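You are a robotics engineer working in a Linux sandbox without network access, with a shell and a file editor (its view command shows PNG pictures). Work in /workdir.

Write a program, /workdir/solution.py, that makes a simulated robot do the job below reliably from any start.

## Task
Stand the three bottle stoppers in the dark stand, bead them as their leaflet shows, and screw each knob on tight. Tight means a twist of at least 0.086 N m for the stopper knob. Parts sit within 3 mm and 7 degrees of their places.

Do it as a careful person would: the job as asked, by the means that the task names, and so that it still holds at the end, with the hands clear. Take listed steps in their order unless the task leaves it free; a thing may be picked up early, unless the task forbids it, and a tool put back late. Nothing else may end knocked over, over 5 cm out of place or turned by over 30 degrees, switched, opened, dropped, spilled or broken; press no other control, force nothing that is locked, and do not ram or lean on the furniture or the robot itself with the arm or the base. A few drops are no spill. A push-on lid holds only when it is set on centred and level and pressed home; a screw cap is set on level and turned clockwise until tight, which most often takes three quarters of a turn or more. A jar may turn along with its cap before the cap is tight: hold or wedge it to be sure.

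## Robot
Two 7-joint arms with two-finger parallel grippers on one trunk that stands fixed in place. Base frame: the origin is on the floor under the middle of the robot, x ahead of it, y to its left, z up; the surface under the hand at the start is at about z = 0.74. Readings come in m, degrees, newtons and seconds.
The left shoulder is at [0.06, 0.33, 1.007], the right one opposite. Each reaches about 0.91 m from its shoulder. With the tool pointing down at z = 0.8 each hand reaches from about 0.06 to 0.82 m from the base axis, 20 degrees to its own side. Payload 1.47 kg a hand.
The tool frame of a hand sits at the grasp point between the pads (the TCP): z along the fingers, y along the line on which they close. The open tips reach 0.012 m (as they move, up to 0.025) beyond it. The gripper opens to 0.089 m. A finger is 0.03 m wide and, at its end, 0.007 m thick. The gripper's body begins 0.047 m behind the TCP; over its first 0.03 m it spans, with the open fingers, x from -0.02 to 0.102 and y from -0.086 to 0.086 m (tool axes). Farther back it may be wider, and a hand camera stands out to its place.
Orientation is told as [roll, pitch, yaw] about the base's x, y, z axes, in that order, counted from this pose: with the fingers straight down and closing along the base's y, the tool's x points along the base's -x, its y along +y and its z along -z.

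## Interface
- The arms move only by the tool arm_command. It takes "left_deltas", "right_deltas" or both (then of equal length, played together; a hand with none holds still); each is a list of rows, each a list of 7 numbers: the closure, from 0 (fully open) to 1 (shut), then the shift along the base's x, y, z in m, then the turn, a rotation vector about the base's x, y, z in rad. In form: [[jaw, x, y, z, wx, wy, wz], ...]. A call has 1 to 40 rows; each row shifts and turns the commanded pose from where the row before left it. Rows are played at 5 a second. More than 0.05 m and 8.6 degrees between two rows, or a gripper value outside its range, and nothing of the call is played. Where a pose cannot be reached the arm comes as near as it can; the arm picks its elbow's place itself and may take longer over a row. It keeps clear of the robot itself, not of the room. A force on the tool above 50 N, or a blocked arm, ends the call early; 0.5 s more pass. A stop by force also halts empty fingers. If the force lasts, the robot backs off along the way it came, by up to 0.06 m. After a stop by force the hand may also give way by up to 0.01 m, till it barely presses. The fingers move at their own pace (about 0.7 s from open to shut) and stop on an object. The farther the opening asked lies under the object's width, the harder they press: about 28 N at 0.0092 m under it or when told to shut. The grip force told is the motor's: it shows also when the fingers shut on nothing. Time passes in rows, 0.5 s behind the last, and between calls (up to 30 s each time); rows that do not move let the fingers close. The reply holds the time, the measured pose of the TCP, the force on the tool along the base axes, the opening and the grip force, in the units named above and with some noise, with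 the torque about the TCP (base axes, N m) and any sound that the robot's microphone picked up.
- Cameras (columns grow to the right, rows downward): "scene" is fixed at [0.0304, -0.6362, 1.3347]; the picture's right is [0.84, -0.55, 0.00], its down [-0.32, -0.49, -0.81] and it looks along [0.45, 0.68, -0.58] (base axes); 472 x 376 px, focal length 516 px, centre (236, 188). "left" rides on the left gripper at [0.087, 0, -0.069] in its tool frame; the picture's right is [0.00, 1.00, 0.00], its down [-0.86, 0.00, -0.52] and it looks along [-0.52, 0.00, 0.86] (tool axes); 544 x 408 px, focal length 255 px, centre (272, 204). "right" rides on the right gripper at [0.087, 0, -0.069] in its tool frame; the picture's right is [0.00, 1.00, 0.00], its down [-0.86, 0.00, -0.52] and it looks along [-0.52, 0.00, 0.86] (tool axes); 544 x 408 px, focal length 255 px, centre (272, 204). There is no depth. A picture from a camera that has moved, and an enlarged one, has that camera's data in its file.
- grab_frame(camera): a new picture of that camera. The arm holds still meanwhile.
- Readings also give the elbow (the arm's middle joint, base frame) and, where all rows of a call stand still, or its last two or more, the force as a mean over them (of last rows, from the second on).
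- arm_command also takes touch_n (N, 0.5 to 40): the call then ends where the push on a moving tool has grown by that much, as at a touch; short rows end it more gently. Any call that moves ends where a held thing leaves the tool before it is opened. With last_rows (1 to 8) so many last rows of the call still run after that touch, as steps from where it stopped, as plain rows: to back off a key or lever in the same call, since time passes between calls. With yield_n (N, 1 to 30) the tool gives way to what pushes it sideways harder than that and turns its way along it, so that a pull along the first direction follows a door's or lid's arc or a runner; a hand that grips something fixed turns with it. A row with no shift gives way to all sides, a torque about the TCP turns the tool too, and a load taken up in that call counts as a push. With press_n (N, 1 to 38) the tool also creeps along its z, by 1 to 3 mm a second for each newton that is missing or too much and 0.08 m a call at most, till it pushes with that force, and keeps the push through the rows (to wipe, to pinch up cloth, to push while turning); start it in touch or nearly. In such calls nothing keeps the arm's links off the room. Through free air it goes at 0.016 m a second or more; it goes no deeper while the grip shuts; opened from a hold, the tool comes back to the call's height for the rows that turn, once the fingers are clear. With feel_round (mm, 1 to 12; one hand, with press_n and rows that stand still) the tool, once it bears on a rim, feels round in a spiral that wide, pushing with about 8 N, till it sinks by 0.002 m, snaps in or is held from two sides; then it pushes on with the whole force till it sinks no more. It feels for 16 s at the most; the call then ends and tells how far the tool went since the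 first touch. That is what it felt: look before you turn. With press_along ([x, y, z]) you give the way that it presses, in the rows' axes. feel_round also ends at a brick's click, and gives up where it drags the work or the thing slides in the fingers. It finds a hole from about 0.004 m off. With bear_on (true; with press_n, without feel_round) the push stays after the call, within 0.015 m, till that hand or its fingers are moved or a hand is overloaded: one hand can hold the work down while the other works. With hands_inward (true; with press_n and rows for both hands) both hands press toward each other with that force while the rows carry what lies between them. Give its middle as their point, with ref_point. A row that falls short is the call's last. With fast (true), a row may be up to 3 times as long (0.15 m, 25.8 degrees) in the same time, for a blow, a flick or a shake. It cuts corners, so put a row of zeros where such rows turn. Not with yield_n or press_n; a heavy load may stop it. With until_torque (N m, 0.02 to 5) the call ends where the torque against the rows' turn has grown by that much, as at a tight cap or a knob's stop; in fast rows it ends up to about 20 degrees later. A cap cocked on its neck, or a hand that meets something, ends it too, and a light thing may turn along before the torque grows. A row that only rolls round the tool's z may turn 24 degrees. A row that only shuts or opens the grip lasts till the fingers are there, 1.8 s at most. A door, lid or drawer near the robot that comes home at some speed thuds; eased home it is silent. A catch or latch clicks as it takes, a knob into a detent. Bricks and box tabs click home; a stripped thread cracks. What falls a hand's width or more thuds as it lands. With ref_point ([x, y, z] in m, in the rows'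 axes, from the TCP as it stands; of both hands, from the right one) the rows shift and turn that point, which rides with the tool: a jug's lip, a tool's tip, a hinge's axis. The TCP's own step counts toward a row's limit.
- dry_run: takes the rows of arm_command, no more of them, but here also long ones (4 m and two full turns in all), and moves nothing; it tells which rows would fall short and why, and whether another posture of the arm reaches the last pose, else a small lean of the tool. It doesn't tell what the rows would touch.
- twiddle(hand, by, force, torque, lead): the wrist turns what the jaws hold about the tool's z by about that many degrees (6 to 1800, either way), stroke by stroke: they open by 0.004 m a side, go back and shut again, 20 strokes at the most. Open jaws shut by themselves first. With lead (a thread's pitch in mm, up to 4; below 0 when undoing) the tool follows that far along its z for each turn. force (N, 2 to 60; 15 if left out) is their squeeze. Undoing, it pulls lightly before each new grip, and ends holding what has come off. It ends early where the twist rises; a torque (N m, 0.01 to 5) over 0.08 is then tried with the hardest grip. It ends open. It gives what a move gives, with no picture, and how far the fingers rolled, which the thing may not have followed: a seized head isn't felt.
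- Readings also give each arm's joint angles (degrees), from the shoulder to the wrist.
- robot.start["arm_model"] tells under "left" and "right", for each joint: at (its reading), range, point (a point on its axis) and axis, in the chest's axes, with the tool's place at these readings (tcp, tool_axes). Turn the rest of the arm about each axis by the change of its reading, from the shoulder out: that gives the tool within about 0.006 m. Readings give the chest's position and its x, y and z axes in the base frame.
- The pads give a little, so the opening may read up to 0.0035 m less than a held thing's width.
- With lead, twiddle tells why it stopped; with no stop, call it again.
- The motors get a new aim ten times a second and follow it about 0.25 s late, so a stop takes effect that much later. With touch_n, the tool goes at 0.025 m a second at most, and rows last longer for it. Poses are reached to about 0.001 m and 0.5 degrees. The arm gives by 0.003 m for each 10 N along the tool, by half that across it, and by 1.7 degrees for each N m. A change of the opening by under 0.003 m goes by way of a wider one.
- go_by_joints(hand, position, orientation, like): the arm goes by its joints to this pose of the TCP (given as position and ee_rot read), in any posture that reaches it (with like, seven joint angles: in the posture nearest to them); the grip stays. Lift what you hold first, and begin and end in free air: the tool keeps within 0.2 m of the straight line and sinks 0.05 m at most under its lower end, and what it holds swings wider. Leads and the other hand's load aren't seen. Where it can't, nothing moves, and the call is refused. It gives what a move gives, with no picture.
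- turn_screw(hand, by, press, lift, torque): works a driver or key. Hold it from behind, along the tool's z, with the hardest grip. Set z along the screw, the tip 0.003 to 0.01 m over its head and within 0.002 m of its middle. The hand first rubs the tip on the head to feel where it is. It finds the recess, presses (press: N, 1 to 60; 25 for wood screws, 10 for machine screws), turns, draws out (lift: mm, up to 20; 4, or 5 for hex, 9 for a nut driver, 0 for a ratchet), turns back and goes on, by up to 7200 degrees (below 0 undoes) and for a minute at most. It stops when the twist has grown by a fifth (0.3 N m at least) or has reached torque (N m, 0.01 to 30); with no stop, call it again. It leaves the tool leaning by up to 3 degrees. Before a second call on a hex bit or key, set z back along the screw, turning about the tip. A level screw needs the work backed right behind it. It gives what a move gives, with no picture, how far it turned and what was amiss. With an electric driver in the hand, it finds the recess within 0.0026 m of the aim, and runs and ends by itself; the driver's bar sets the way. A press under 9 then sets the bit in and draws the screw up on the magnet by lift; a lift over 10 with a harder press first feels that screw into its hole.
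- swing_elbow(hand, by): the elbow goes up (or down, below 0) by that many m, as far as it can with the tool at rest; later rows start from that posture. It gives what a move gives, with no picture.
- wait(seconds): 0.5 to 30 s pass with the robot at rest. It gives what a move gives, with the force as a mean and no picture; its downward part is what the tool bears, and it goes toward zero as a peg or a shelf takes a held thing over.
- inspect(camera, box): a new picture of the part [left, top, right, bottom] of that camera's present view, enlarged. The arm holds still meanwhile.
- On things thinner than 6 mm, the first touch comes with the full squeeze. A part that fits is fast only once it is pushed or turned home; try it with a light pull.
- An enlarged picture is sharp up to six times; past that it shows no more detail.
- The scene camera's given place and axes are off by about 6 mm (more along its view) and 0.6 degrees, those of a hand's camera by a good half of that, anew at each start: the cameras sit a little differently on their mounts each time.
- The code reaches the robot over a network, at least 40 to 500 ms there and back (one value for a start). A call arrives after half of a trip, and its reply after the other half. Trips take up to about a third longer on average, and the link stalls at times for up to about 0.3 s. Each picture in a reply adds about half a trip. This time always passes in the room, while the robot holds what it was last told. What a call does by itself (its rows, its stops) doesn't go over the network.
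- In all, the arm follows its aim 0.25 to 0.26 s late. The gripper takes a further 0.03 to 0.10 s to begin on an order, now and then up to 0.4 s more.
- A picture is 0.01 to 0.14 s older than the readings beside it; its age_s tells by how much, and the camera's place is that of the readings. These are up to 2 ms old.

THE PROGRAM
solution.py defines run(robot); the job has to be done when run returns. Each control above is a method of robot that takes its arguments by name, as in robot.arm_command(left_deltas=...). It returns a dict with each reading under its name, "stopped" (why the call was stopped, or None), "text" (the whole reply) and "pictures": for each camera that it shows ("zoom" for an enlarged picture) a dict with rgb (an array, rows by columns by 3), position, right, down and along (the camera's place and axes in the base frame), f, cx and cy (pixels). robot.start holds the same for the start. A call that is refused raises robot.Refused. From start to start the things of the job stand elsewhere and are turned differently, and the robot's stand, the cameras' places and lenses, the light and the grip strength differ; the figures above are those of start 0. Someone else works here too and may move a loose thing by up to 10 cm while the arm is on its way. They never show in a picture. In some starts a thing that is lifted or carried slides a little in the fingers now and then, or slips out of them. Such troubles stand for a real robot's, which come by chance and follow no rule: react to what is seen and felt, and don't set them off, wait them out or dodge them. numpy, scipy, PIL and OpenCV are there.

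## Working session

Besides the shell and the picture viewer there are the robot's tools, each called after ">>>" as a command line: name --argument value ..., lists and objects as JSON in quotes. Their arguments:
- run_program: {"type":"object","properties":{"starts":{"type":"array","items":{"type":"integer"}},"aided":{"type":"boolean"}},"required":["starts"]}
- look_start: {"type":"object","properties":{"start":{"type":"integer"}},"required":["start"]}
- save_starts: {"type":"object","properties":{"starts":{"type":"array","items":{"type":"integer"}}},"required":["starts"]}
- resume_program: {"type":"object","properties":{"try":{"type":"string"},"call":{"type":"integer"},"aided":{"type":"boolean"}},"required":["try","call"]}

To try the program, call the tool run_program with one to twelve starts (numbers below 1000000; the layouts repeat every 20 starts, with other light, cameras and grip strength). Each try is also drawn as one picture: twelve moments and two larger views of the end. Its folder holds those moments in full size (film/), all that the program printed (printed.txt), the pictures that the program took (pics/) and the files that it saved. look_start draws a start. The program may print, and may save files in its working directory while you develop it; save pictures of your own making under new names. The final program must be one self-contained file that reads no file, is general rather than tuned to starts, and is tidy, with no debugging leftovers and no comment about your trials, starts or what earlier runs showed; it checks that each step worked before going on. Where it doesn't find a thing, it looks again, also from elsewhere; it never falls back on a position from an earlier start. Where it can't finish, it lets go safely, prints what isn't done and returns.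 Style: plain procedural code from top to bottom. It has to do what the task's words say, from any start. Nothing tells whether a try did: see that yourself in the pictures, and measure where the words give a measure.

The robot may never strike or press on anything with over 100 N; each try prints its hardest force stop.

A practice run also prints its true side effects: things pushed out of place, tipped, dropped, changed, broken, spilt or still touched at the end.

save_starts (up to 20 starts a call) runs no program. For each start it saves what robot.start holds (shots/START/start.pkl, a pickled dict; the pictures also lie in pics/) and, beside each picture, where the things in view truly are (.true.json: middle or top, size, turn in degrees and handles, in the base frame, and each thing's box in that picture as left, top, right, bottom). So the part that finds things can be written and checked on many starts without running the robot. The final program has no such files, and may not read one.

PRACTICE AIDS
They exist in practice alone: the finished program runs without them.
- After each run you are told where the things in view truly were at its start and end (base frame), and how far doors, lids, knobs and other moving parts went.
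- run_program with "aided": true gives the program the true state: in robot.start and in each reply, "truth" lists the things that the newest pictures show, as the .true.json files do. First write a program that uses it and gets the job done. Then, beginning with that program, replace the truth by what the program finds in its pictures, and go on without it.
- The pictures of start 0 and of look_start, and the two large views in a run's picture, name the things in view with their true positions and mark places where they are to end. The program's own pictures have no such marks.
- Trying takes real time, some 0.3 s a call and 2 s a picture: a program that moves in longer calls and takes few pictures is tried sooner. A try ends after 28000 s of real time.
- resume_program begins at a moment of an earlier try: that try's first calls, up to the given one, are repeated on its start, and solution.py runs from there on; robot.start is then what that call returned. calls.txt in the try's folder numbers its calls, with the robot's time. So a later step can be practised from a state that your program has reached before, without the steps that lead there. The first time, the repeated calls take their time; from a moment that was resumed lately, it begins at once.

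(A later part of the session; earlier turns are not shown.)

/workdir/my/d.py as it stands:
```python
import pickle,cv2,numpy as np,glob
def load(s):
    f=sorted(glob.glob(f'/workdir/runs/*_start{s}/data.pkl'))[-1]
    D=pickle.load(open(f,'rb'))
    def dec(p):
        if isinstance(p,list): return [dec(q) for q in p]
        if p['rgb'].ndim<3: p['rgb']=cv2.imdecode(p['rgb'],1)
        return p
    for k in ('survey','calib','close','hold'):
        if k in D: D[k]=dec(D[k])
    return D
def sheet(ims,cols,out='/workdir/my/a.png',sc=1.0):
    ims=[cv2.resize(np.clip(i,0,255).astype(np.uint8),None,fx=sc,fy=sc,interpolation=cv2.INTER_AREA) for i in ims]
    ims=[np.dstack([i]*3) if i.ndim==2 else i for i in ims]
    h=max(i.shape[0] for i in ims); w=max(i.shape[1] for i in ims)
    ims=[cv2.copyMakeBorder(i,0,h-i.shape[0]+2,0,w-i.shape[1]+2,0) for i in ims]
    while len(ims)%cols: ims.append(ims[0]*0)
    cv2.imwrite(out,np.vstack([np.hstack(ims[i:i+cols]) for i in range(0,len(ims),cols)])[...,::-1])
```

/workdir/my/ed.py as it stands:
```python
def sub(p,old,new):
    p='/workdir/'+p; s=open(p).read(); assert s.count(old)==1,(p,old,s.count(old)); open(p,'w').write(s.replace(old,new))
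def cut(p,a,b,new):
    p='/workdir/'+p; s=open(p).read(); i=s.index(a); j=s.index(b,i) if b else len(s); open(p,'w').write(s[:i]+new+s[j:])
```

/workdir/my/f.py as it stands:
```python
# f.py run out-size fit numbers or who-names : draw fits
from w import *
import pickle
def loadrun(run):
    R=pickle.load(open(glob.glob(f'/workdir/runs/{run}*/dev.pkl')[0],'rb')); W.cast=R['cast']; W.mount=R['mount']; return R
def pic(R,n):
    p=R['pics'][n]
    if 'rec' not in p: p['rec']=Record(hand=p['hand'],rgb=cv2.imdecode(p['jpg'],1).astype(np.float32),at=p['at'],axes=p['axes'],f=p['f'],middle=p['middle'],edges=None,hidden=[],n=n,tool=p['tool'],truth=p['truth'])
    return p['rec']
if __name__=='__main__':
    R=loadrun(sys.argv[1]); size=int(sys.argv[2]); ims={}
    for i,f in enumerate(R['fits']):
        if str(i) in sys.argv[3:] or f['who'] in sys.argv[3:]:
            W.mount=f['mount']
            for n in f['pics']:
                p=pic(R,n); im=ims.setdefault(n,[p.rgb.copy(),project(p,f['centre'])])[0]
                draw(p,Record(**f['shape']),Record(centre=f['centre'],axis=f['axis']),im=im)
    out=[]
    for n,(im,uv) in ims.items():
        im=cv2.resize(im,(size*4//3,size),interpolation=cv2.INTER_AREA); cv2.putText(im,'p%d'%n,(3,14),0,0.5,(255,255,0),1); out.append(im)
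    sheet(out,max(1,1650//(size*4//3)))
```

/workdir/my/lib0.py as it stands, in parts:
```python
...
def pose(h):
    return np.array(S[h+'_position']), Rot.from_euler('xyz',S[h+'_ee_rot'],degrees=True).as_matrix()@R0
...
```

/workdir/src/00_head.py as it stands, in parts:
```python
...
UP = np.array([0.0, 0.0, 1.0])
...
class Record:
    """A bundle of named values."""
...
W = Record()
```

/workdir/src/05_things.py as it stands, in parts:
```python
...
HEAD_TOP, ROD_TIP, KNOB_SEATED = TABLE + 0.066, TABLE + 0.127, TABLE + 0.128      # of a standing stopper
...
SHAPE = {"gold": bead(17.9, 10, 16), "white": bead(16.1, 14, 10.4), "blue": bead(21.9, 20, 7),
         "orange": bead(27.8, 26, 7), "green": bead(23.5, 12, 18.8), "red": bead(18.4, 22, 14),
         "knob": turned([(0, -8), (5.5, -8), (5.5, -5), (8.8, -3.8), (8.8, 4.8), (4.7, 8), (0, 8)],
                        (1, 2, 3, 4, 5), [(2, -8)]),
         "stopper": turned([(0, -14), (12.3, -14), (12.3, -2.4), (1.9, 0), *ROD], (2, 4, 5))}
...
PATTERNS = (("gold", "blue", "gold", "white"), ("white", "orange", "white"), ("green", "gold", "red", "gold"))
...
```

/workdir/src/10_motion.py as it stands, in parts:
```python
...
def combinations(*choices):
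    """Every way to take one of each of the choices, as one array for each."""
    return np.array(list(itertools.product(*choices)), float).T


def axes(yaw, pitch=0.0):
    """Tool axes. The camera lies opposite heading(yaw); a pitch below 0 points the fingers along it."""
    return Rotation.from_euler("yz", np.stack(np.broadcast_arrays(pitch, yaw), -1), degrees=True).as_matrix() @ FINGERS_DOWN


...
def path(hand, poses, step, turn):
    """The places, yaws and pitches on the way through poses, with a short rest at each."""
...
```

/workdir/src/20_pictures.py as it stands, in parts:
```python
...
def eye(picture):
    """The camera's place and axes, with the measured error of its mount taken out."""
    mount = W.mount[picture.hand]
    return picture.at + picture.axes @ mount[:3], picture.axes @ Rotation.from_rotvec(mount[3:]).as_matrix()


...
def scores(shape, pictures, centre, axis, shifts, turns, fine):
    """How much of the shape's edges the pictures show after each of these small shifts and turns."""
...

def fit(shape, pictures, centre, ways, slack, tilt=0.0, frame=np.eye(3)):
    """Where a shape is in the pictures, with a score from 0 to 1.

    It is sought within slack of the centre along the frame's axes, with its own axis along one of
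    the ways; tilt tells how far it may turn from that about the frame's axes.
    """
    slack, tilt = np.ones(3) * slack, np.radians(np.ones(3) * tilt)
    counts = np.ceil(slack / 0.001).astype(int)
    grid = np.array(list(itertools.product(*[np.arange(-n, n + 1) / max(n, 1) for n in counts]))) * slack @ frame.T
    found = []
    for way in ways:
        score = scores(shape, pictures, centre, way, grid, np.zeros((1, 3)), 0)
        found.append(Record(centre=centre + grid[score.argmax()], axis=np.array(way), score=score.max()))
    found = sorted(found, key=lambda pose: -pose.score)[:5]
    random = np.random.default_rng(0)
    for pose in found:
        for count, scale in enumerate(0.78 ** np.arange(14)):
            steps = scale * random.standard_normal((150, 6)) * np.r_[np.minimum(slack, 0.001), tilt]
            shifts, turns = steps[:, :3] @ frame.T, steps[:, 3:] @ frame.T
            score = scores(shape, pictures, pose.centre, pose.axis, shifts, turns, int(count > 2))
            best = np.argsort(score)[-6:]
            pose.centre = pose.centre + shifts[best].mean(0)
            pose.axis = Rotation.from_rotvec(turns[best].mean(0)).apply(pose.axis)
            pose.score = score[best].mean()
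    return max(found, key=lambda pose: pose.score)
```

```bash
cd /workdir/my && cat > k10.py <<'E'
import sys,pickle,glob
R=pickle.load(open(glob.glob(f'/workdir/runs/{sys.argv[1]}*/dev.pkl')[0],'rb'))
last={}
for n,p in enumerate(R['pics']):
    for t in p['truth'] or []:
        if any(w in t['name'] for w in sys.argv[2:]):
            key=t['name']; v={k:v for k,v in t.items() if k not in('name','box','size')}
            if last.get(key)!=v: print(n,p['time'],p['who'],key,v)
            last[key]=v
E
python k10.py 027_start178 stopper | cut -c1-220 | tail -50
```

```text
116 1437.2 look/find_stopper bottle stopper {'centre': [0.496, 0.034, 0.807], 'yaw': -139.0, 'tilt': 0, 'foot_top_z': [0.747, 0.867]}
117 1460.6 find_tip/start_thread dark stopper stand {'centre': [0.504, 0.092, 0.766], 'yaw': 81.0, 'tilt': 0, 'foot_top_z': [0.74, 0.792]}
117 1460.6 find_tip/start_thread bottle stopper {'centre': [0.513, 0.149, 0.807], 'yaw': -101.0, 'tilt': 0, 'foot_top_z': [0.747, 0.867]}
117 1460.6 find_tip/start_thread bottle stopper {'centre': [0.504, 0.092, 0.807], 'yaw': -105.0, 'tilt': 0, 'foot_top_z': [0.747, 0.867]}
117 1460.6 find_tip/start_thread bottle stopper {'centre': [0.496, 0.035, 0.807], 'yaw': -139.0, 'tilt': 0, 'foot_top_z': [0.747, 0.867]}
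118 1488.1 look/find_knob bottle stopper {'centre': [0.513, 0.149, 0.807], 'yaw': -101.0, 'tilt': 0, 'foot_top_z': [0.747, 0.867]}
118 1488.1 look/find_knob bottle stopper {'centre': [0.504, 0.092, 0.807], 'yaw': -105.0, 'tilt': 1, 'foot_top_z': [0.747, 0.867]}
118 1488.1 look/find_knob bottle stopper {'centre': [0.496, 0.035, 0.807], 'yaw': -139.0, 'tilt': 0, 'foot_top_z': [0.747, 0.867]}
119 1497.3 look/find_knob bottle stopper {'centre': [0.513, 0.149, 0.807], 'yaw': -101.0, 'tilt': 0, 'foot_top_z': [0.747, 0.867]}
119 1497.3 look/find_knob bottle stopper {'centre': [0.504, 0.092, 0.807], 'yaw': -105.0, 'tilt': 1, 'foot_top_z': [0.747, 0.867]}
119 1497.3 look/find_knob bottle stopper {'centre': [0.496, 0.035, 0.807], 'yaw': -139.0, 'tilt': 0, 'foot_top_z': [0.747, 0.867]}
120 1633.7 look/find_knob dark stopper stand {'centre': [0.504, 0.093, 0.766], 'yaw': 81.0, 'tilt': 0, 'foot_top_z': [0.74, 0.792]}
120 1633.7 look/find_knob bottle stopper {'centre': [0.512, 0.15, 0.807], 'yaw': -101.0, 'tilt': 0, 'foot_top_z': [0.747, 0.867]}
120 1633.7 look/find_knob bottle stopper {'centre': [0.504, 0.092, 0.807], 'yaw': -104.0, 'tilt': 2, 'foot_top_z': [0.747, 0.868]}
120 1633.7 look/find_knob bottle stopper {'centre': [0.495, 0.035, 0.807], 'yaw': -139.0, 'tilt': 0, 'foot_top_z': [0.747, 0.867]}
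121 1642.9 look/find_knob bottle stopper {'centre': [0.512, 0.15, 0.807], 'yaw': -101.0, 'tilt': 0, 'foot_top_z': [0.747, 0.867]}
121 1642.9 look/find_knob bottle stopper {'centre': [0.504, 0.092, 0.807], 'yaw': -104.0, 'tilt': 2, 'foot_top_z': [0.747, 0.868]}
121 1642.9 look/find_knob bottle stopper {'centre': [0.495, 0.035, 0.807], 'yaw': -139.0, 'tilt': 0, 'foot_top_z': [0.747, 0.867]}
122 1671.0 look/examine bottle stopper {'centre': [0.512, 0.15, 0.807], 'yaw': -101.0, 'tilt': 0, 'foot_top_z': [0.747, 0.867]}
122 1671.0 look/examine bottle stopper {'centre': [0.504, 0.092, 0.807], 'yaw': -103.0, 'tilt': 0, 'foot_top_z': [0.747, 0.867]}
122 1671.0 look/examine bottle stopper {'centre': [0.495, 0.035, 0.807], 'yaw': -139.0, 'tilt': 0, 'foot_top_z': [0.747, 0.867]}
123 1675.7 look/examine bottle stopper {'centre': [0.512, 0.15, 0.807], 'yaw': -101.0, 'tilt': 0, 'foot_top_z': [0.747, 0.867]}
123 1675.7 look/examine bottle stopper {'centre': [0.504, 0.092, 0.807], 'yaw': -103.0, 'tilt': 0, 'foot_top_z': [0.747, 0.867]}
123 1675.7 look/examine bottle stopper {'centre': [0.495, 0.035, 0.807], 'yaw': -139.0, 'tilt': 0, 'foot_top_z': [0.747, 0.867]}
124 1690.5 grip/fetch bottle stopper {'centre': [0.512, 0.15, 0.807], 'yaw': -101.0, 'tilt': 0, 'foot_top_z': [0.747, 0.867]}
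124 1690.5 grip/fetch bottle stopper {'centre': [0.504, 0.092, 0.807], 'yaw': -103.0, 'tilt': 0, 'foot_top_z': [0.747, 0.867]}
124 1690.5 grip/fetch bottle stopper {'centre': [0.495, 0.035, 0.807], 'yaw': -139.0, 'tilt': 0, 'foot_top_z': [0.747, 0.867]}
125 1720.7 look/find_stopper bottle stopper {'centre': [0.512, 0.15, 0.807], 'yaw': -101.0, 'tilt': 0, 'foot_top_z': [0.747, 0.867]}
125 1720.7 look/find_stopper bottle stopper {'centre': [0.504, 0.092, 0.807], 'yaw': -103.0, 'tilt': 0, 'foot_top_z': [0.747, 0.867]}
125 1720.7 look/find_stopper bottle stopper {'centre': [0.495, 0.035, 0.807], 'yaw': -139.0, 'tilt': 0, 'foot_top_z': [0.747, 0.867]}
125 1720.7 look/find_stopper stopper knob {'centre': [0.331, 0.42, 1.081], 'yaw': 163.0, 'tilt': 1, 'foot_top_z': [1.073, 1.089]}
126 1741.7 find_tip/start_thread dark stopper stand {'centre': [0.504, 0.093, 0.766], 'yaw': 82.0, 'tilt': 0, 'foot_top_z': [0.74, 0.792]}
126 1741.7 find_tip/start_thread bottle stopper {'centre': [0.513, 0.15, 0.807], 'yaw': -101.0, 'tilt': 0, 'foot_top_z': [0.747, 0.867]}
126 1741.7 find_tip/start_thread bottle stopper {'centre': [0.504, 0.092, 0.807], 'yaw': -103.0, 'tilt': 0, 'foot_top_z': [0.747, 0.867]}
126 1741.7 find_tip/start_thread bottle stopper {'centre': [0.496, 0.035, 0.807], 'yaw': -139.0, 'tilt': 0, 'foot_top_z': [0.747, 0.867]}
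126 1741.7 find_tip/start_thread stopper knob {'centre': [0.496, 0.036, 0.894], 'yaw': -98.0, 'tilt': 1, 'foot_top_z': [0.886, 0.902]}
127 1770.2 look/find_knob bottle stopper {'centre': [0.513, 0.15, 0.807], 'yaw': -101.0, 'tilt': 0, 'foot_top_z': [0.747, 0.867]}
127 1770.2 look/find_knob bottle stopper {'centre': [0.504, 0.092, 0.807], 'yaw': -103.0, 'tilt': 0, 'foot_top_z': [0.747, 0.867]}
127 1770.2 look/find_knob bottle stopper {'centre': [0.496, 0.035, 0.807], 'yaw': -139.0, 'tilt': 1, 'foot_top_z': [0.747, 0.867]}
127 1770.2 look/find_knob stopper knob {'centre': [0.496, 0.034, 0.872], 'yaw': -8.0, 'tilt': 1, 'foot_top_z': [0.863, 0.88]}
128 1779.3 look/find_knob bottle stopper {'centre': [0.513, 0.15, 0.807], 'yaw': -101.0, 'tilt': 0, 'foot_top_z': [0.747, 0.867]}
128 1779.3 look/find_knob bottle stopper {'centre': [0.504, 0.092, 0.807], 'yaw': -103.0, 'tilt': 0, 'foot_top_z': [0.747, 0.867]}
128 1779.3 look/find_knob bottle stopper {'centre': [0.496, 0.035, 0.807], 'yaw': -139.0, 'tilt': 1, 'foot_top_z': [0.747, 0.867]}
129 1912.5 look/find_knob bottle stopper {'centre': [0.513, 0.15, 0.807], 'yaw': -101.0, 'tilt': 0, 'foot_top_z': [0.747, 0.867]}
129 1912.5 look/find_knob bottle stopper {'centre': [0.504, 0.093, 0.807], 'yaw': -103.0, 'tilt': 0, 'foot_top_z': [0.747, 0.867]}
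129 1912.5 look/find_knob bottle stopper {'centre': [0.497, 0.036, 0.807], 'yaw': -140.0, 'tilt': 1, 'foot_top_z': [0.747, 0.868]}
129 1912.5 look/find_knob stopper knob {'centre': [0.498, 0.035, 0.868], 'yaw': -121.0, 'tilt': 1, 'foot_top_z': [0.86, 0.876]}
130 1921.7 look/find_knob bottle stopper {'centre': [0.513, 0.15, 0.807], 'yaw': -101.0, 'tilt': 0, 'foot_top_z': [0.747, 0.867]}
130 1921.7 look/find_knob bottle stopper {'centre': [0.504, 0.093, 0.807], 'yaw': -103.0, 'tilt': 0, 'foot_top_z': [0.747, 0.867]}
130 1921.7 look/find_knob bottle stopper {'centre': [0.497, 0.036, 0.807], 'yaw': -140.0, 'tilt': 1, 'foot_top_z': [0.747, 0.868]}
```

```bash
cd /workdir/my && python k10.py 027_start173 knob | cut -c1-220 | head -20; python f.py 027_start173 400 125 126 132 133 134; grep -n -A12 '"touch_n": 3' ../runs/027_start173/calls.txt | head -5; grep -n '^ *[0-9]* *1[01][0-9][0-9]\.' ../runs/027_start173/calls.txt | head -3; head -3 ../runs/027_start173/calls.txt
```

```text
0 9.7 prepare/logged stopper knob {'centre': [0.64, -0.211, 0.748], 'yaw': 139.0, 'tilt': 0, 'foot_top_z': [0.74, 0.756]}
97 1060.7 look/find_stopper stopper knob {'centre': [0.331, -0.42, 1.082], 'yaw': 59.0, 'tilt': 0, 'foot_top_z': [1.074, 1.09]}
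98 1090.4 find_tip/start_thread stopper knob {'centre': [0.485, 0.091, 0.894], 'yaw': -121.0, 'tilt': 0, 'foot_top_z': [0.886, 0.902]}
99 1133.0 attempt/attempt stopper knob {'centre': [0.486, 0.094, 0.872], 'yaw': -12.0, 'tilt': 0, 'foot_top_z': [0.864, 0.88]}
111 1277.9 find_tip/start_thread stopper knob {'centre': [0.486, 0.094, 0.871], 'yaw': -12.0, 'tilt': 0, 'foot_top_z': [0.863, 0.879]}
112 1290.1 find_tip/start_thread stopper knob {'centre': [0.487, 0.095, 0.872], 'yaw': -10.0, 'tilt': 1, 'foot_top_z': [0.864, 0.88]}
115 1325.0 find_tip/start_thread stopper knob {'centre': [0.487, 0.094, 0.871], 'yaw': -10.0, 'tilt': 0, 'foot_top_z': [0.863, 0.879]}
116 1335.4 find_tip/start_thread stopper knob {'centre': [0.487, 0.095, 0.872], 'yaw': -10.0, 'tilt': 1, 'foot_top_z': [0.864, 0.88]}
117 1345.6 find_tip/start_thread stopper knob {'centre': [0.487, 0.095, 0.872], 'yaw': -11.0, 'tilt': 1, 'foot_top_z': [0.864, 0.88]}
118 1358.5 find_tip/start_thread stopper knob {'centre': [0.487, 0.094, 0.872], 'yaw': -11.0, 'tilt': 0, 'foot_top_z': [0.864, 0.88]}
119 1371.2 find_tip/start_thread stopper knob {'centre': [0.487, 0.095, 0.872], 'yaw': -11.0, 'tilt': 1, 'foot_top_z': [0.864, 0.88]}
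120 1384.0 find_tip/start_thread stopper knob {'centre': [0.487, 0.094, 0.871], 'yaw': -11.0, 'tilt': 0, 'foot_top_z': [0.863, 0.879]}
121 1396.8 find_tip/start_thread stopper knob {'centre': [0.487, 0.095, 0.871], 'yaw': -11.0, 'tilt': 0, 'foot_top_z': [0.863, 0.879]}
122 1409.8 find_tip/start_thread stopper knob {'centre': [0.487, 0.095, 0.872], 'yaw': -11.0, 'tilt': 0, 'foot_top_z': [0.864, 0.88]}
123 1422.4 find_tip/start_thread stopper knob {'centre': [0.487, 0.094, 0.871], 'yaw': -11.0, 'tilt': 0, 'foot_top_z': [0.863, 0.879]}
124 1435.4 find_tip/start_thread stopper knob {'centre': [0.487, 0.095, 0.872], 'yaw': -11.0, 'tilt': 1, 'foot_top_z': [0.864, 0.88]}
125 1448.5 find_tip/start_thread stopper knob {'centre': [0.487, 0.095, 0.872], 'yaw': -11.0, 'tilt': 0, 'foot_top_z': [0.864, 0.88]}
127 1491.2 attempt/attempt stopper knob {'centre': [0.487, 0.094, 0.872], 'yaw': -12.0, 'tilt': 0, 'foot_top_z': [0.864, 0.88]}
139 1641.7 find_tip/start_thread stopper knob {'centre': [0.487, 0.093, 0.872], 'yaw': -12.0, 'tilt': 0, 'foot_top_z': [0.863, 0.88]}
140 1654.0 find_tip/start_thread stopper knob {'centre': [0.488, 0.094, 0.872], 'yaw': -9.0, 'tilt': 1, 'foot_top_z': [0.863, 0.88]}
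569:569 1000.9 s arm_command
570:570 1001.3 s dry_run
571:571 1002.8 s arm_command
1 3.8 s go_by_joints
2 7.4 s go_by_joints
3 9.7 s arm_command
```

```bash
cd /workdir && grep -h -B2 'stop start_thread' runs/02[5-7]*/log.txt | grep -v '^--' | cut -c1-130 | awk '{print}' | head -100; sed -n '/ 1098\.[0-9] s/,+8p' runs/027_start173/calls.txt
```

```text
 884.8   stop find_tip {'touch_n': 3} row 13 (left hand): z 0.8904 F [0.0, -0.6, 0.2]
 887.1   pressed z 0.8903
 896.7   stop start_thread {'touch_n': 3} row 5 (left hand):  z 0.8896 F [1.4, 0.1, -0.5]
1145.3   stop find_tip {'touch_n': 3} row 12 (right hand) z 0.8902 F [-0.5, -0.4, 0.0]
1147.6   pressed z 0.8901
1157.4   stop start_thread {'touch_n': 3} row 6 (right hand): z 0.8894 F [0.9, -0.5, -1.1]
1403.2   stop find_tip {'touch_n': 3} row 12 (left hand): z 0.8924 F [0.0, 0.8, 0.7]
1405.5   pressed z 0.8904
1414.5   stop start_thread {'touch_n': 3} row 3 (left hand):  z 0.8892 F [1.9, -1.2, 0.1]
1160.6   stop find_tip {'touch_n': 3} row 11 (right hand) z 0.8939 F [-0.2, 0.1, 0.8]
1162.9   pressed z 0.8911
1172.9   stop start_thread {'touch_n': 3} row 7 (right hand): z 0.8903 F [-0.7, -0.9, -0.1]
1435.2   stop find_tip {'touch_n': 3} row 12 (left hand): z 0.8908 F [-0.6, -1.6, 0.4]
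1437.6   pressed z 0.8883
1447.1   stop start_thread {'touch_n': 3} row 5 (left hand):  z 0.8879 F [1.3, 0.1, -0.8]
1704.5   stop find_tip {'touch_n': 3} row 16 (right hand) z 0.8909 F [-0.3, -0.6, 0.3]
1706.8   pressed z 0.8909
1716.8   stop start_thread {'touch_n': 3} row 7 (right hand): z 0.8903 F [0.1, 0.0, -0.5]
 879.8   stop find_tip {'touch_n': 3} row 11 (left hand): z 0.8921 F [-1.3, 0.3, -0.8]
 882.0   pressed z 0.8898
 891.2   stop start_thread {'touch_n': 3} row 5 (left hand):  z 0.8889 F [0.5, 1.6, -1.4]
1135.4   stop find_tip {'touch_n': 3} row 14 (right hand) z 0.8921 F [0.3, -0.9, 0.8]
1137.6   pressed z 0.8897
1147.4   stop start_thread {'touch_n': 3} row 7 (right hand): z 0.8890 F [1.0, -0.6, -0.2]
1385.7   stop find_tip {'touch_n': 3} row 11 (left hand): z 0.8940 F [-0.6, 0.5, 0.3]
1387.9   pressed z 0.8917
1397.3   stop start_thread {'touch_n': 3} row 6 (left hand):  z 0.8912 F [-1.4, 0.3, -0.3]
 869.0   stop find_tip {'touch_n': 3} row 14 (left hand): z 0.8895 F [0.4, 0.6, -0.1]
 871.2   pressed z 0.8895
 880.3   stop start_thread {'touch_n': 3} row 5 (left hand):  z 0.8889 F [-0.5, -2.7, -0.8]
1109.9   stop find_tip {'touch_n': 3} row 14 (left hand): z 0.8906 F [0.1, 0.0, 0.5]
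1112.1   pressed z 0.8902
1121.3   stop start_thread {'touch_n': 3} row 5 (left hand):  z 0.8895 F [0.2, -1.6, 0.6]
1361.3   stop find_tip {'touch_n': 3} row 13 (left hand): z 0.8902 F [-0.8, -0.6, 1.2]
1363.5   pressed z 0.8902
1372.6   stop start_thread {'touch_n': 3} row 5 (left hand):  z 0.8900 F [-1.7, -0.7, 0.8]
 925.7   stop find_tip {'touch_n': 3} row 14 (left hand): z 0.8899 F [-0.4, 0.8, 0.3]
 927.9   pressed z 0.8899
 937.4   stop start_thread {'touch_n': 3} row 6 (left hand):  z 0.8891 F [0.5, 0.7, -0.3]
1168.1   stop find_tip {'touch_n': 3} row 13 (left hand): z 0.8898 F [0.3, 0.4, -0.7]
1170.3   pressed z 0.8898
1180.0   stop start_thread {'touch_n': 3} row 7 (left hand):  z 0.8894 F [-0.4, 1.6, -0.3]
1489.6   stop find_tip {'touch_n': 3} row 14 (left hand): z 0.8892 F [0.0, -0.4, 0.2]
1491.8   pressed z 0.8890
1501.4   stop start_thread {'touch_n': 3} row 6 (left hand):  z 0.8882 F [1.0, -0.6, -0.7]
1194.8   stop find_tip {'touch_n': 3} row 15 (left hand): z 0.8900 F [0.1, -0.7, 0.3]
1197.4   pressed z 0.8900
1207.4   stop start_thread {'touch_n': 3} row 6 (left hand):  z 0.8895 F [-0.1, 0.8, 0.8]
1468.9   stop find_tip {'touch_n': 3} row 13 (left hand): z 0.8903 F [-0.2, -0.3, 0.5]
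1471.5   pressed z 0.8902
1481.4   stop start_thread {'touch_n': 3} row 5 (left hand):  z 0.8895 F [0.5, 1.6, -0.2]
1751.4   stop find_tip {'touch_n': 3} row 13 (left hand): z 0.8912 F [-1.4, 0.2, 0.5]
1754.0   pressed z 0.8910
1764.0   stop start_thread {'touch_n': 3} row 6 (left hand):  z 0.8902 F [0.3, -0.1, -0.2]
624 1098.5 s arm_command
625 1101.0 s arm_command
626 1108.9 s arm_command
627 1111.1 s arm_command
628 1111.6 s dry_run
629 1113.4 s arm_command
630 1114.7 s arm_command
631 1115.1 s dry_run
632 1118.8 s arm_command
```

```bash
cd /workdir/my && cat w.py | head -30; cat > k11.py <<'E'
from f import *
for run,no in (('027_start164',77),('027_start165',114)):
    R=loadrun(run); f=R['fits'][no]; W.mount=f['mount']; p=pic(R,f['pics'][0]); sh=Record(**f['shape'])
    g=np.array([(x,y,0) for x in np.arange(-6,7) for y in np.arange(-6,7)])*0.0005
    np.set_printoptions(linewidth=200)
    for fine in (0,1):
        print(run,fine,p.f,p.rgb.shape); print((scores(sh,[p],f['centre0'],UP,g,np.zeros((1,3)),fine).reshape(13,13)*100).round().astype(int))
E
python k11.py
```

```text
import glob,sys,time
exec(''.join(open(f).read() for f in sorted(glob.glob('/workdir/src/*.py'))))
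from d import load,sheet
np.set_printoptions(precision=2,suppress=True,linewidth=200)
def P(p):
    if isinstance(p,list): return [P(q) for q in p]
    return Record(hand=p['hand'],rgb=p['rgb'].astype(np.float32),at=np.array(p['position']),axes=np.array([p['right'],p['down'],p['along']]).T,f=p['f'],middle=np.array([p['cx'],p['cy']])-0.5,edges=None,hidden=[],thing=p.get('thing'),tool=p['tool'])
def get(s):
    D=load(s); W.mount={h:np.zeros(6) for h in HANDS}; W.cast={}
    R=Record(truth=D['truth'],**{k:P(D[k]) for k in ('survey','calib','close','hold') if k in D})
    for h in HANDS: measure_cast(h,[p for p in R.survey if p.hand==h])
    return R
def draw(pic,shape,pose,crop=None,im=None,col=(255,0,255)):
    im=pic.rgb.copy() if im is None else im
    for u,v in project(pic,outline(shape,pose.centre,pose.axis,eye(pic)[0])[0]): cv2.circle(im,(int(round(u)),int(round(v))),1,col,-1)
    if crop:
        u,v=project(pic,pose.centre); im=cv2.getRectSubPix(im,(crop,crop),(float(u),float(v)))
    return im
def getc(s):
    D=get(s); m=np.load(f'/workdir/my/mount{s}.npy'); D.mount={h:m[i,:6] for i,h in enumerate(HANDS)}; D.cast=dict(W.cast); W.mount=D.mount; return D
def kind(t): return 'knob' if 'knob' in t['name'] else 'stopper' if 'bottle' in t['name'] else t['name'].split()[0]

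def mosaic(ps,z):
    a=sum(sample(p.rgb,project(p,map_places(z))) for p in ps); n=sum(sample(p.rgb*0+1,project(p,map_places(z))) for p in ps); return a/np.maximum(n,0.5)
027_start164 0 1260.7 (408, 544, 3)
[[ -7  -8 -11 -10 -10  -3   4   7   7   5   3   2   1]
 [ -3  -5  -7  -8  -5   2   9  13  13  10   7   4   2]
 [  0  -2  -4  -3   0   7  13  15  15  14  12   8   4]
 [  1  -1  -1   0   3   8  14  17  18  16  14  11   6]
 [  3   2   2   3   5   9  14  19  20  18  16  14   8]
 [  6   6   5   4   6  10  15  19  20  19  16  14   8]
 [  8   7   4   3   5  10  16  18  18  17  16  13   4]
 [  6   3  -1   0   4  10  15  16  15  14  12   7  -1]
 [  1  -4  -5  -3   2   9  13  14  13  11   8   3  -3]
 [ -5  -7  -6  -4   0   6  10  12  11   8   5   2  -2]
 [ -7  -7  -6  -5   0   4   6   7   5   3   2   2  -1]
 [ -7  -6  -6  -4   0   1   2   1  -1   1   2   2   0]
 [ -4  -5  -5  -2  -1  -1  -1  -2   0   3   5   4   2]]
027_start164 1 1260.7 (408, 544, 3)
[[-12 -13 -15 -16 -14  -7  -1   2   0  -1  -2  -3  -3]
 [ -7 -10 -13 -13 -11  -2   5  10   6   5   2  -1  -3]
 [ -5  -8  -7  -6  -6  -1   8  12  12   7   4   3  -2]
 [ -3  -6  -6  -5  -3   2   8  13  16  10   9   5   1]
 [ -1  -3  -4  -2   1   5   9  14  18  18  12   8   4]
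 [  1   1  -2  -1   0   5   9  14  16  16  12  10   4]
 [  4   2  -1  -3  -2   4  17  18  13  11  12   8  -2]
 [  2  -1  -5  -3   0  12  22  15   9   7   6   1  -6]
 [ -6  -9 -12 -11  -2  11  13  10  10   6   2  -3  -7]
 [-12 -13 -13 -13  -7   1   8   9   9   3   0  -3  -6]
 [-10  -9 -10  -9  -7   0   3   5   1  -2  -3  -2  -6]
 [ -9 -12 -11  -8  -6  -5  -4  -2  -6  -6  -4  -3  -3]
 [-10 -10 -10  -9  -7  -6  -6  -7  -5  -2   0  -3  -3]]
027_start165 0 1083.4 (408, 544, 3)
[[ -7  -5  -2   1   3   7   9   6   4   2  -4  -9  -8]
 [ -8  -3   1   3   2   6  11  10  10   6  -3 -10  -8]
 [-10  -2   5   6   1   4  11  12  12  10   0  -9  -7]
 [-12  -1   8   8   1   2  10  11  13  11   2  -6  -5]
 [-12  -2   8   7   1   1   9  11  11  10   3  -3  -3]
 [-10  -1   7   6   1   2  11  12   9   8   3  -1   0]
 [ -7   0   5   4   2   4  12  13   8   6   2   0   2]
 [ -4   1   4   2   1   4  10  12   7   4   0   0   3]
 [ -2   3   4   0  -1   1   5   9   5   3  -1  -2   1]
 [ -1   3   4   0  -2  -2   0   5   3   2   0  -3  -1]
 [ -2   1   4   0  -3  -5  -4   2   1   1   1  -3  -2]
 [ -3  -2   2   0  -4  -7  -6   0  -1  -1   1  -2  -3]
 [ -5  -4  -1  -1  -4  -8  -7  -2  -2  -2  -1  -2  -3]]
027_start165 1 1083.4 (408, 544, 3)
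[[-14 -12 -12 -10  -1   2  -3  -5  -4  -3 -11 -17 -17]
 [-14  -9 -10  -5   0   5   6   2   2   0 -11 -17 -17]
 [-17  -7  -2   3  -4  -3   8   9   7   4  -7 -16 -15]
 [-19  -7   1   3  -8  -7   1   5   8   6  -5 -13 -11]
 [-19  -7   0   1  -9  -9   0   0   3   5  -3 -10 -10]
 [-17  -7   1  -1  -9  -6   9   1  -1  -1  -4  -5  -7]
 [-14  -4   1  -5  -7   2  31  10  -2  -4  -6  -3  -6]
 [-10  -4  -1  -8  -9   2  29  13  -1  -4  -6  -4  -7]
 [-10  -4   0  -9 -11  -6   1   1  -5  -2  -6  -8  -7]
 [ -8  -3   0  -6 -10 -10 -11  -4  -7  -2  -6 -12  -8]
 [ -7  -6  -2  -4  -9  -9 -12  -5  -5  -5  -5 -11  -8]
 [ -9  -8  -6  -6 -14 -13 -11  -7  -8  -8  -6  -9  -8]
 [-12 -11  -9  -7 -14 -16 -14  -9 -11 -11  -7  -9 -10]]
```

```bash
cd /workdir/my && cat > e1.py <<'E'
from ed import *
cut('../src/20_pictures.py','def fit(shape','    random = np.random','''def best_on_grid(shape, pictures, centre, axis, slack, frame, fine):
    """The best pose on a coarse or a fine grid that reaches as far as slack along the frame's axes."""
    counts = np.ceil(slack / (0.0004 if fine else 0.001)).astype(int)
    grid = combinations(*[np.arange(-n, n + 1) / max(n, 1) for n in counts]).T * slack @ frame.T
    score = scores(shape, pictures, centre, axis, grid, np.zeros((1, 3)), fine)
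    return Record(centre=centre + grid[score.argmax()], axis=np.array(axis), score=score.max(), fine=fine)


def fit(shape, pictures, centre, ways, slack, tilt=0.0, frame=np.eye(3)):
    """Where a shape is in the pictures, with a score from 0 to 1.

    It is sought within slack of the centre along the frame's axes, with its own axis along one of
    the ways; tilt tells how far it may turn from that about the frame's axes.
    """
    slack, tilt = np.ones(3) * slack, np.radians(np.ones(3) * tilt)
    found = sorted((best_on_grid(shape, pictures, centre, way, slack, frame, 0) for way in ways), key=lambda pose: -pose.score)[:5]
    if len(ways) == 1:
        found.append(best_on_grid(shape, pictures, centre, ways[0], slack, frame, 1))
''')
sub('../src/20_pictures.py','''        for count, scale in enumerate(0.78 ** np.arange(14)):
            steps = scale * random''','''        for count in range(4 * pose.fine, 14):
            steps = 0.78 ** count * random''')
E
cat ed.py; python e1.py; tail -32 ../src/20_pictures.py
cat > k12.py <<'E'
from f import *
import os
for d in sorted(glob.glob('/workdir/runs/'+sys.argv[1]+'*')):
    run=os.path.basename(d); R=loadrun(run); t=0; n=0; S={}
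    for i,f in enumerate(R['fits']):
        if f['who'] in ('rest_pose','calibrate'): continue
        W.mount=f['mount']; ps=[pic(R,k) for k in f['pics']]; sh=Record(**f['shape']); t0=time.time()
        r=fit(sh,ps,f['centre0'],[f['axis0']],f['slack'],f['tilt'],f['frame']); t+=time.time()-t0; n+=1
        if np.linalg.norm(r.centre-f['centre'])>0.0006 and not (run.endswith('173') and i>132):
            tr=[np.array(t['centre'])-(f['name'] in('stopper','rod','whole'))*0.001*UP for t in ps[-1].truth or [] if 'dark' not in t['name']]
            tr=min(tr,key=lambda c:np.linalg.norm(c-f['centre0']),default=np.zeros(3))
            print(run,i,f['who'],f['name'],'old %.2f'%f['score'],(f['centre']-f['centre0'])*1000,'new %.2f'%r.score,(r.centre-f['centre0'])*1000,'true',(tr-f['centre0'])*1000 if np.linalg.norm(tr-f['centre0'])<0.015 else '')
        S.setdefault(f['who'],[]).append(r.score)
        for p in ps: R['pics'][p.n].pop('rec',None)
    print(run,'%.2f s a fit'%(t/n),{k:np.sort(v)[:2].round(2).tolist() for k,v in S.items()},flush=True)
E
timeout 570 python k12.py 027
```

```text
def sub(p,old,new):
    p='/workdir/'+p; s=open(p).read(); assert s.count(old)==1,(p,old,s.count(old)); open(p,'w').write(s.replace(old,new))
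def cut(p,a,b,new):
    p='/workdir/'+p; s=open(p).read(); i=s.index(a); j=s.index(b,i) if b else len(s); open(p,'w').write(s[:i]+new+s[j:])
        if abs(facing) > 0.3 and np.any(shape.mouths[:, 1] * facing > 0):
            spots = centre + np.sign(facing) * shape.height / 2 * axis + np.outer([0, -0.0045, 0.0045], unit(np.cross(axis, at - centre)))
            light = sample(picture.light, project(picture, moved(spots, centre, shifts, turns)))
            total = total + np.clip(0.2 * (light[:, 1:].min(1) - light[:, 0]), -0.1, 0.1)
    return total / len(pictures)


def fit(shape, pictures, centre, ways, slack, tilt=0.0, frame=np.eye(3)):
    """Where a shape is in the pictures, with a score from 0 to 1.

    It is sought within slack of the centre along the frame's axes, with its own axis along one of
    the ways; tilt tells how far it may turn from that about the frame's axes.
    """
    slack, tilt = np.ones(3) * slack, np.radians(np.ones(3) * tilt)
    counts = np.ceil(slack / 0.001).astype(int)
    grid = np.array(list(itertools.product(*[np.arange(-n, n + 1) / max(n, 1) for n in counts]))) * slack @ frame.T
    found = []
    for way in ways:
        score = scores(shape, pictures, centre, way, grid, np.zeros((1, 3)), 0)
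        found.append(Record(centre=centre + grid[score.argmax()], axis=np.array(way), score=score.max()))
    found = sorted(found, key=lambda pose: -pose.score)[:5]
    random = np.random.default_rng(0)
    for pose in found:
        for count, scale in enumerate(0.78 ** np.arange(14)):
            steps = scale * random.standard_normal((150, 6)) * np.r_[np.minimum(slack, 0.001), tilt]
            shifts, turns = steps[:, :3] @ frame.T, steps[:, 3:] @ frame.T
            score = scores(shape, pictures, pose.centre, pose.axis, shifts, turns, int(count > 2))
            best = np.argsort(score)[-6:]
            pose.centre = pose.centre + shifts[best].mean(0)
            pose.axis = Rotation.from_rotvec(turns[best].mean(0)).apply(pose.axis)
            pose.score = score[best].mean()
    return max(found, key=lambda pose: pose.score)
027_start163 0.09 s a fit {'find_stopper': [0.19, 0.2], 'grip': [-0.12, 0.19], 'sink_stopper': [0.52, 0.53], 'refit_held': [0.09, 0.11], 'find_tip': [0.17, 0.18], 'check_on_rod': [-0.06, 0.27]}
027_start164 0.09 s a fit {'find_stopper': [0.18, 0.19], 'grip': [-0.11, 0.21], 'sink_stopper': [0.44, 0.44], 'refit_held': [0.09, 0.1], 'find_tip': [0.15, 0.16], 'check_on_rod': [0.19, 0.22]}
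027_start165 0.09 s a fit {'find_stopper': [0.2, 0.2], 'grip': [0.22, 0.22], 'sink_stopper': [0.72, 0.73], 'refit_held': [0.12, 0.13], 'find_tip': [0.18, 0.19], 'check_on_rod': [0.09, 0.43]}
027_start167 0.09 s a fit {'find_stopper': [0.19, 0.21], 'grip': [0.19, 0.2], 'sink_stopper': [0.5, 0.5], 'refit_held': [0.12, 0.13], 'find_tip': [0.16, 0.17], 'check_on_rod': [0.26, 0.34], 'find_knob': [0.34, 0.36]}
027_start169 0.09 s a fit {'find_stopper': [0.2, 0.21], 'grip': [0.19, 0.22], 'sink_stopper': [0.52, 0.54], 'refit_held': [0.11, 0.12], 'find_tip': [0.17, 0.2], 'check_on_rod': [0.38, 0.39], 'find_knob': [0.35, 0.38]}
027_start170 0.09 s a fit {'find_stopper': [0.18, 0.18], 'grip': [0.17, 0.17], 'sink_stopper': [0.61, 0.63], 'refit_held': [0.11, 0.15], 'find_tip': [0.11, 0.15], 'check_on_rod': [0.3, 0.33], 'find_knob': [0.34, 0.37]}
027_start173 0.08 s a fit {'find_stopper': [0.12, 0.17], 'grip': [-0.14, 0.19], 'sink_stopper': [0.44, 0.44], 'refit_held': [-0.0, 0.01], 'find_tip': [0.16, 0.16], 'check_on_rod': [0.35, 0.39]}
027_start174 0.08 s a fit {'find_stopper': [0.18, 0.19], 'grip': [0.17, 0.2], 'sink_stopper': [0.49, 0.5], 'refit_held': [0.09, 0.1], 'find_tip': [0.16, 0.16], 'check_on_rod': [0.34, 0.42], 'find_knob': [0.38, 0.38]}
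027_start177 0.09 s a fit {'find_stopper': [0.2, 0.21], 'grip': [-0.07, 0.16], 'sink_stopper': [0.47, 0.47], 'refit_held': [0.11, 0.12], 'find_tip': [0.18, 0.19], 'check_on_rod': [0.28, 0.35], 'find_knob': [0.3, 0.31]}
027_start178 0.09 s a fit {'find_stopper': [0.21, 0.22], 'grip': [-0.12, 0.2], 'sink_stopper': [0.58, 0.6], 'refit_held': [0.12, 0.14], 'find_tip': [0.16, 0.19], 'check_on_rod': [0.38, 0.41], 'find_knob': [0.38, 0.43]}Traceback (most recent call last):
  File "/workdir/my/e1.py", line 2, in <module>
    cut('../src/20_pictures.py','def fit(shape','    random = np.random','''def best_on_grid(shape, pictures, centre, axis, slack, frame, fine):
    ~~~^^^^^^^^^^^^^^^^^^^^^^^^^^^^^^^^^^^^^^^^^^^^^^^^^^^^^^^^^^^^^^^^^^^^^^^^^^^^^^^^^^^^^^^^^^^^^^^^^^^^^^^^^^^^^^^^^^^^^^^^^^^^^^^^^^^^^^^^^
        """The best pose on a coarse or a fine grid that reaches as far as slack along the frame's axes."""
        ^^^^^^^^^^^^^^^^^^^^^^^^^^^^^^^^^^^^^^^^^^^^^^^^^^^^^^^^^^^^^^^^^^^^^^^^^^^^^^^^^^^^^^^^^^^^^^^^^^^
    ...<15 lines>...
            found.append(best_on_grid(shape, pictures, centre, ways[0], slack, frame, 1))
            ^^^^^^^^^^^^^^^^^^^^^^^^^^^^^^^^^^^^^^^^^^^^^^^^^^^^^^^^^^^^^^^^^^^^^^^^^^^^^
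    ''')
    ^^^^
  File "/workdir/my/ed.py", line 4, in cut
    p='/workdir/'+p; s=open(p).read(); i=s.index(a); j=s.index(b,i) if b else len(s); open(p,'w').write(s[:i]+new+s[j:])
                       ~~~~^^^
FileNotFoundError: [Errno 2] No such file or directory: '/workdir/../src/20_pictures.py'
```

```bash
cd /workdir/my && sed -i "s#\.\./src#src#g" e1.py && python e1.py && timeout 570 python k12.py 027
```

```text
027_start163 34 refit_held whole old 0.13 [-0.48  0.29 -0.18] new 0.13 [0.54 0.26 1.61] true [-1.79  0.1   0.2 ]
027_start163 39 refit_held whole old 0.09 [0.   0.25 0.58] new 0.09 [0.35 0.21 1.14] true [-0.94 -0.1  -0.1 ]
027_start163 0.12 s a fit {'find_stopper': [0.19, 0.2], 'grip': [-0.12, 0.19], 'sink_stopper': [0.52, 0.53], 'refit_held': [0.09, 0.11], 'find_tip': [0.17, 0.18], 'check_on_rod': [-0.06, 0.27]}
027_start164 31 refit_held whole old 0.10 [-0.57  1.42 -1.66] new 0.10 [ 0.02  1.37 -0.59] true [ 0.68 -0.54  0.2 ]
027_start164 77 check_on_rod orange old 0.19 [-1.    0.89  0.  ] new 0.23 [0.28 0.15 0.  ] true [ 1.15 -0.11 -0.  ]
027_start164 0.12 s a fit {'find_stopper': [0.18, 0.19], 'grip': [-0.11, 0.21], 'sink_stopper': [0.44, 0.44], 'refit_held': [0.09, 0.1], 'find_tip': [0.15, 0.16], 'check_on_rod': [0.22, 0.23]}
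027_start165 114 check_on_rod white old 0.09 [-1.92  0.49  0.  ] new 0.38 [0.26 0.08 0.  ] true [-1.8  -1.18 -0.  ]
027_start165 0.12 s a fit {'find_stopper': [0.2, 0.2], 'grip': [0.22, 0.22], 'sink_stopper': [0.72, 0.73], 'refit_held': [0.12, 0.13], 'find_tip': [0.18, 0.19], 'check_on_rod': [0.38, 0.43]}
027_start167 0.14 s a fit {'find_stopper': [0.19, 0.21], 'grip': [0.2, 0.2], 'sink_stopper': [0.5, 0.5], 'refit_held': [0.12, 0.13], 'find_tip': [0.16, 0.17], 'check_on_rod': [0.26, 0.34], 'find_knob': [0.34, 0.36]}
027_start169 0.13 s a fit {'find_stopper': [0.2, 0.21], 'grip': [0.19, 0.22], 'sink_stopper': [0.52, 0.54], 'refit_held': [0.11, 0.12], 'find_tip': [0.17, 0.2], 'check_on_rod': [0.38, 0.39], 'find_knob': [0.35, 0.38]}
027_start170 0.13 s a fit {'find_stopper': [0.18, 0.18], 'grip': [0.17, 0.17], 'sink_stopper': [0.61, 0.63], 'refit_held': [0.11, 0.15], 'find_tip': [0.11, 0.15], 'check_on_rod': [0.3, 0.33], 'find_knob': [0.34, 0.37]}
027_start173 46 grip gold old -0.14 [-4.63  5.87  0.  ] new -0.13 [6.08 0.8  0.  ] true 
027_start173 132 find_stopper rod old 0.12 [ 1.03 -3.84  0.  ] new 0.19 [ 0.61 -1.32  0.  ] true [1.75 0.19 0.  ]
027_start173 0.11 s a fit {'find_stopper': [0.17, 0.17], 'grip': [-0.13, 0.19], 'sink_stopper': [0.44, 0.44], 'refit_held': [0.01, 0.01], 'find_tip': [0.16, 0.17], 'check_on_rod': [0.35, 0.39]}
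027_start174 0.13 s a fit {'find_stopper': [0.18, 0.19], 'grip': [0.17, 0.2], 'sink_stopper': [0.5, 0.5], 'refit_held': [0.09, 0.1], 'find_tip': [0.16, 0.16], 'check_on_rod': [0.34, 0.42], 'find_knob': [0.38, 0.38]}
027_start177 38 refit_held whole old 0.12 [-0.24 -0.2   0.06] new 0.12 [ 0.35 -0.45  1.03] true [-1.82  0.58  0.4 ]
027_start177 43 refit_held whole old 0.11 [-0.78  0.05 -1.22] new 0.12 [0.35 0.18 0.58] true [ 0.06 -0.5   0.1 ]
027_start177 0.14 s a fit {'find_stopper': [0.2, 0.21], 'grip': [-0.07, 0.16], 'sink_stopper': [0.47, 0.47], 'refit_held': [0.12, 0.12], 'find_tip': [0.18, 0.19], 'check_on_rod': [0.28, 0.35], 'find_knob': [0.3, 0.31]}
027_start178 45 refit_held whole old 0.14 [ 2.25 -1.06  1.49] new 0.14 [ 2.07 -1.43  2.14] true [0.66 0.81 0.8 ]
027_start178 49 grip gold old -0.12 [-2.63 -5.25  0.  ] new -0.12 [-3.54 -4.22  0.  ] true 
027_start178 0.14 s a fit {'find_stopper': [0.21, 0.22], 'grip': [-0.12, 0.2], 'sink_stopper': [0.58, 0.6], 'refit_held': [0.12, 0.14], 'find_tip': [0.16, 0.19], 'check_on_rod': [0.38, 0.41], 'find_knob': [0.38, 0.43]}
```

```bash
cd /workdir/my && cat > k13.py <<'E'
from f import *
import os
POS={};NEG={}
order=[(s,l) for l in range(4) for s in range(3) if l<len(PATTERNS[s])]
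for d in sorted(glob.glob('/workdir/runs/02[4-7]*/dev.pkl')):
    run=d.split('/')[3]; R=loadrun(run); k=0
    for i,f in enumerate(R['fits']):
        if f['who']!='check_on_rod' or f['score']<0: continue
        W.mount=f['mount']; ps=[pic(R,n) for n in f['pics']]
        h=f['centre0'][2]+SHAPE[f['name']].height/2
        c=[(s,l) for s,l in order if PATTERNS[s][l]==f['name'] and abs(HEAD_TOP+sum(SHAPE[x].height for x in PATTERNS[s][:l+1])-h)<1e-4]
        if not c: continue
        s,l=c[0]
        POS.setdefault(f['name'],[]).append(fit(SHAPE[f['name']],ps,f['centre0'],[UP],[0.002,0.002,0]).score)
        nxt=PATTERNS[s][l+1] if l+1<len(PATTERNS[s]) else 'knob'
        NEG.setdefault(nxt,[]).append(fit(SHAPE[nxt],ps,np.r_[f['centre0'][:2],h+SHAPE[nxt].height/2+0.002*(nxt=='knob')],[UP],[0.002,0.002,0.003*(nxt=='knob')]).score)
        for p in ps: R['pics'][p.n].pop('rec',None)
for k in POS: print('pos',k,len(POS[k]),np.sort(POS[k])[:8],np.median(POS[k]).round(2))
for k in NEG: print('neg',k,len(NEG[k]),np.sort(NEG[k])[::-1][:8],np.median(NEG[k]).round(2))
E
timeout 570 python k13.py
```

```text
pos gold 66 [0.41 0.47 0.49 0.53 0.56 0.56 0.59 0.6 ] 0.68
pos white 60 [0.27 0.28 0.33 0.34 0.34 0.35 0.37 0.38] 0.46
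pos green 18 [0.44 0.5  0.51 0.53 0.55 0.56 0.57 0.58] 0.59
pos blue 18 [0.22 0.26 0.3  0.33 0.34 0.35 0.35 0.37] 0.38
pos orange 22 [0.23 0.29 0.34 0.34 0.4  0.41 0.42 0.42] 0.43
pos red 17 [0.32 0.35 0.44 0.47 0.47 0.49 0.49 0.5 ] 0.51
neg blue 18 [ 0.05  0.03  0.03  0.    0.   -0.02 -0.03 -0.04] -0.04
neg orange 22 [0.03 0.02 0.02 0.01 0.01 0.01 0.   0.  ] -0.0
neg gold 53 [0.19 0.15 0.04 0.04 0.02 0.02 0.01 0.01] -0.03
neg white 39 [0.08 0.05 0.04 0.03 0.03 0.03 0.01 0.01] -0.04
neg red 17 [ 0.02  0.01  0.01  0.   -0.01 -0.02 -0.02 -0.02] -0.02
neg knob 52 [-0.02 -0.02 -0.02 -0.02 -0.02 -0.02 -0.03 -0.03] -0.06
```

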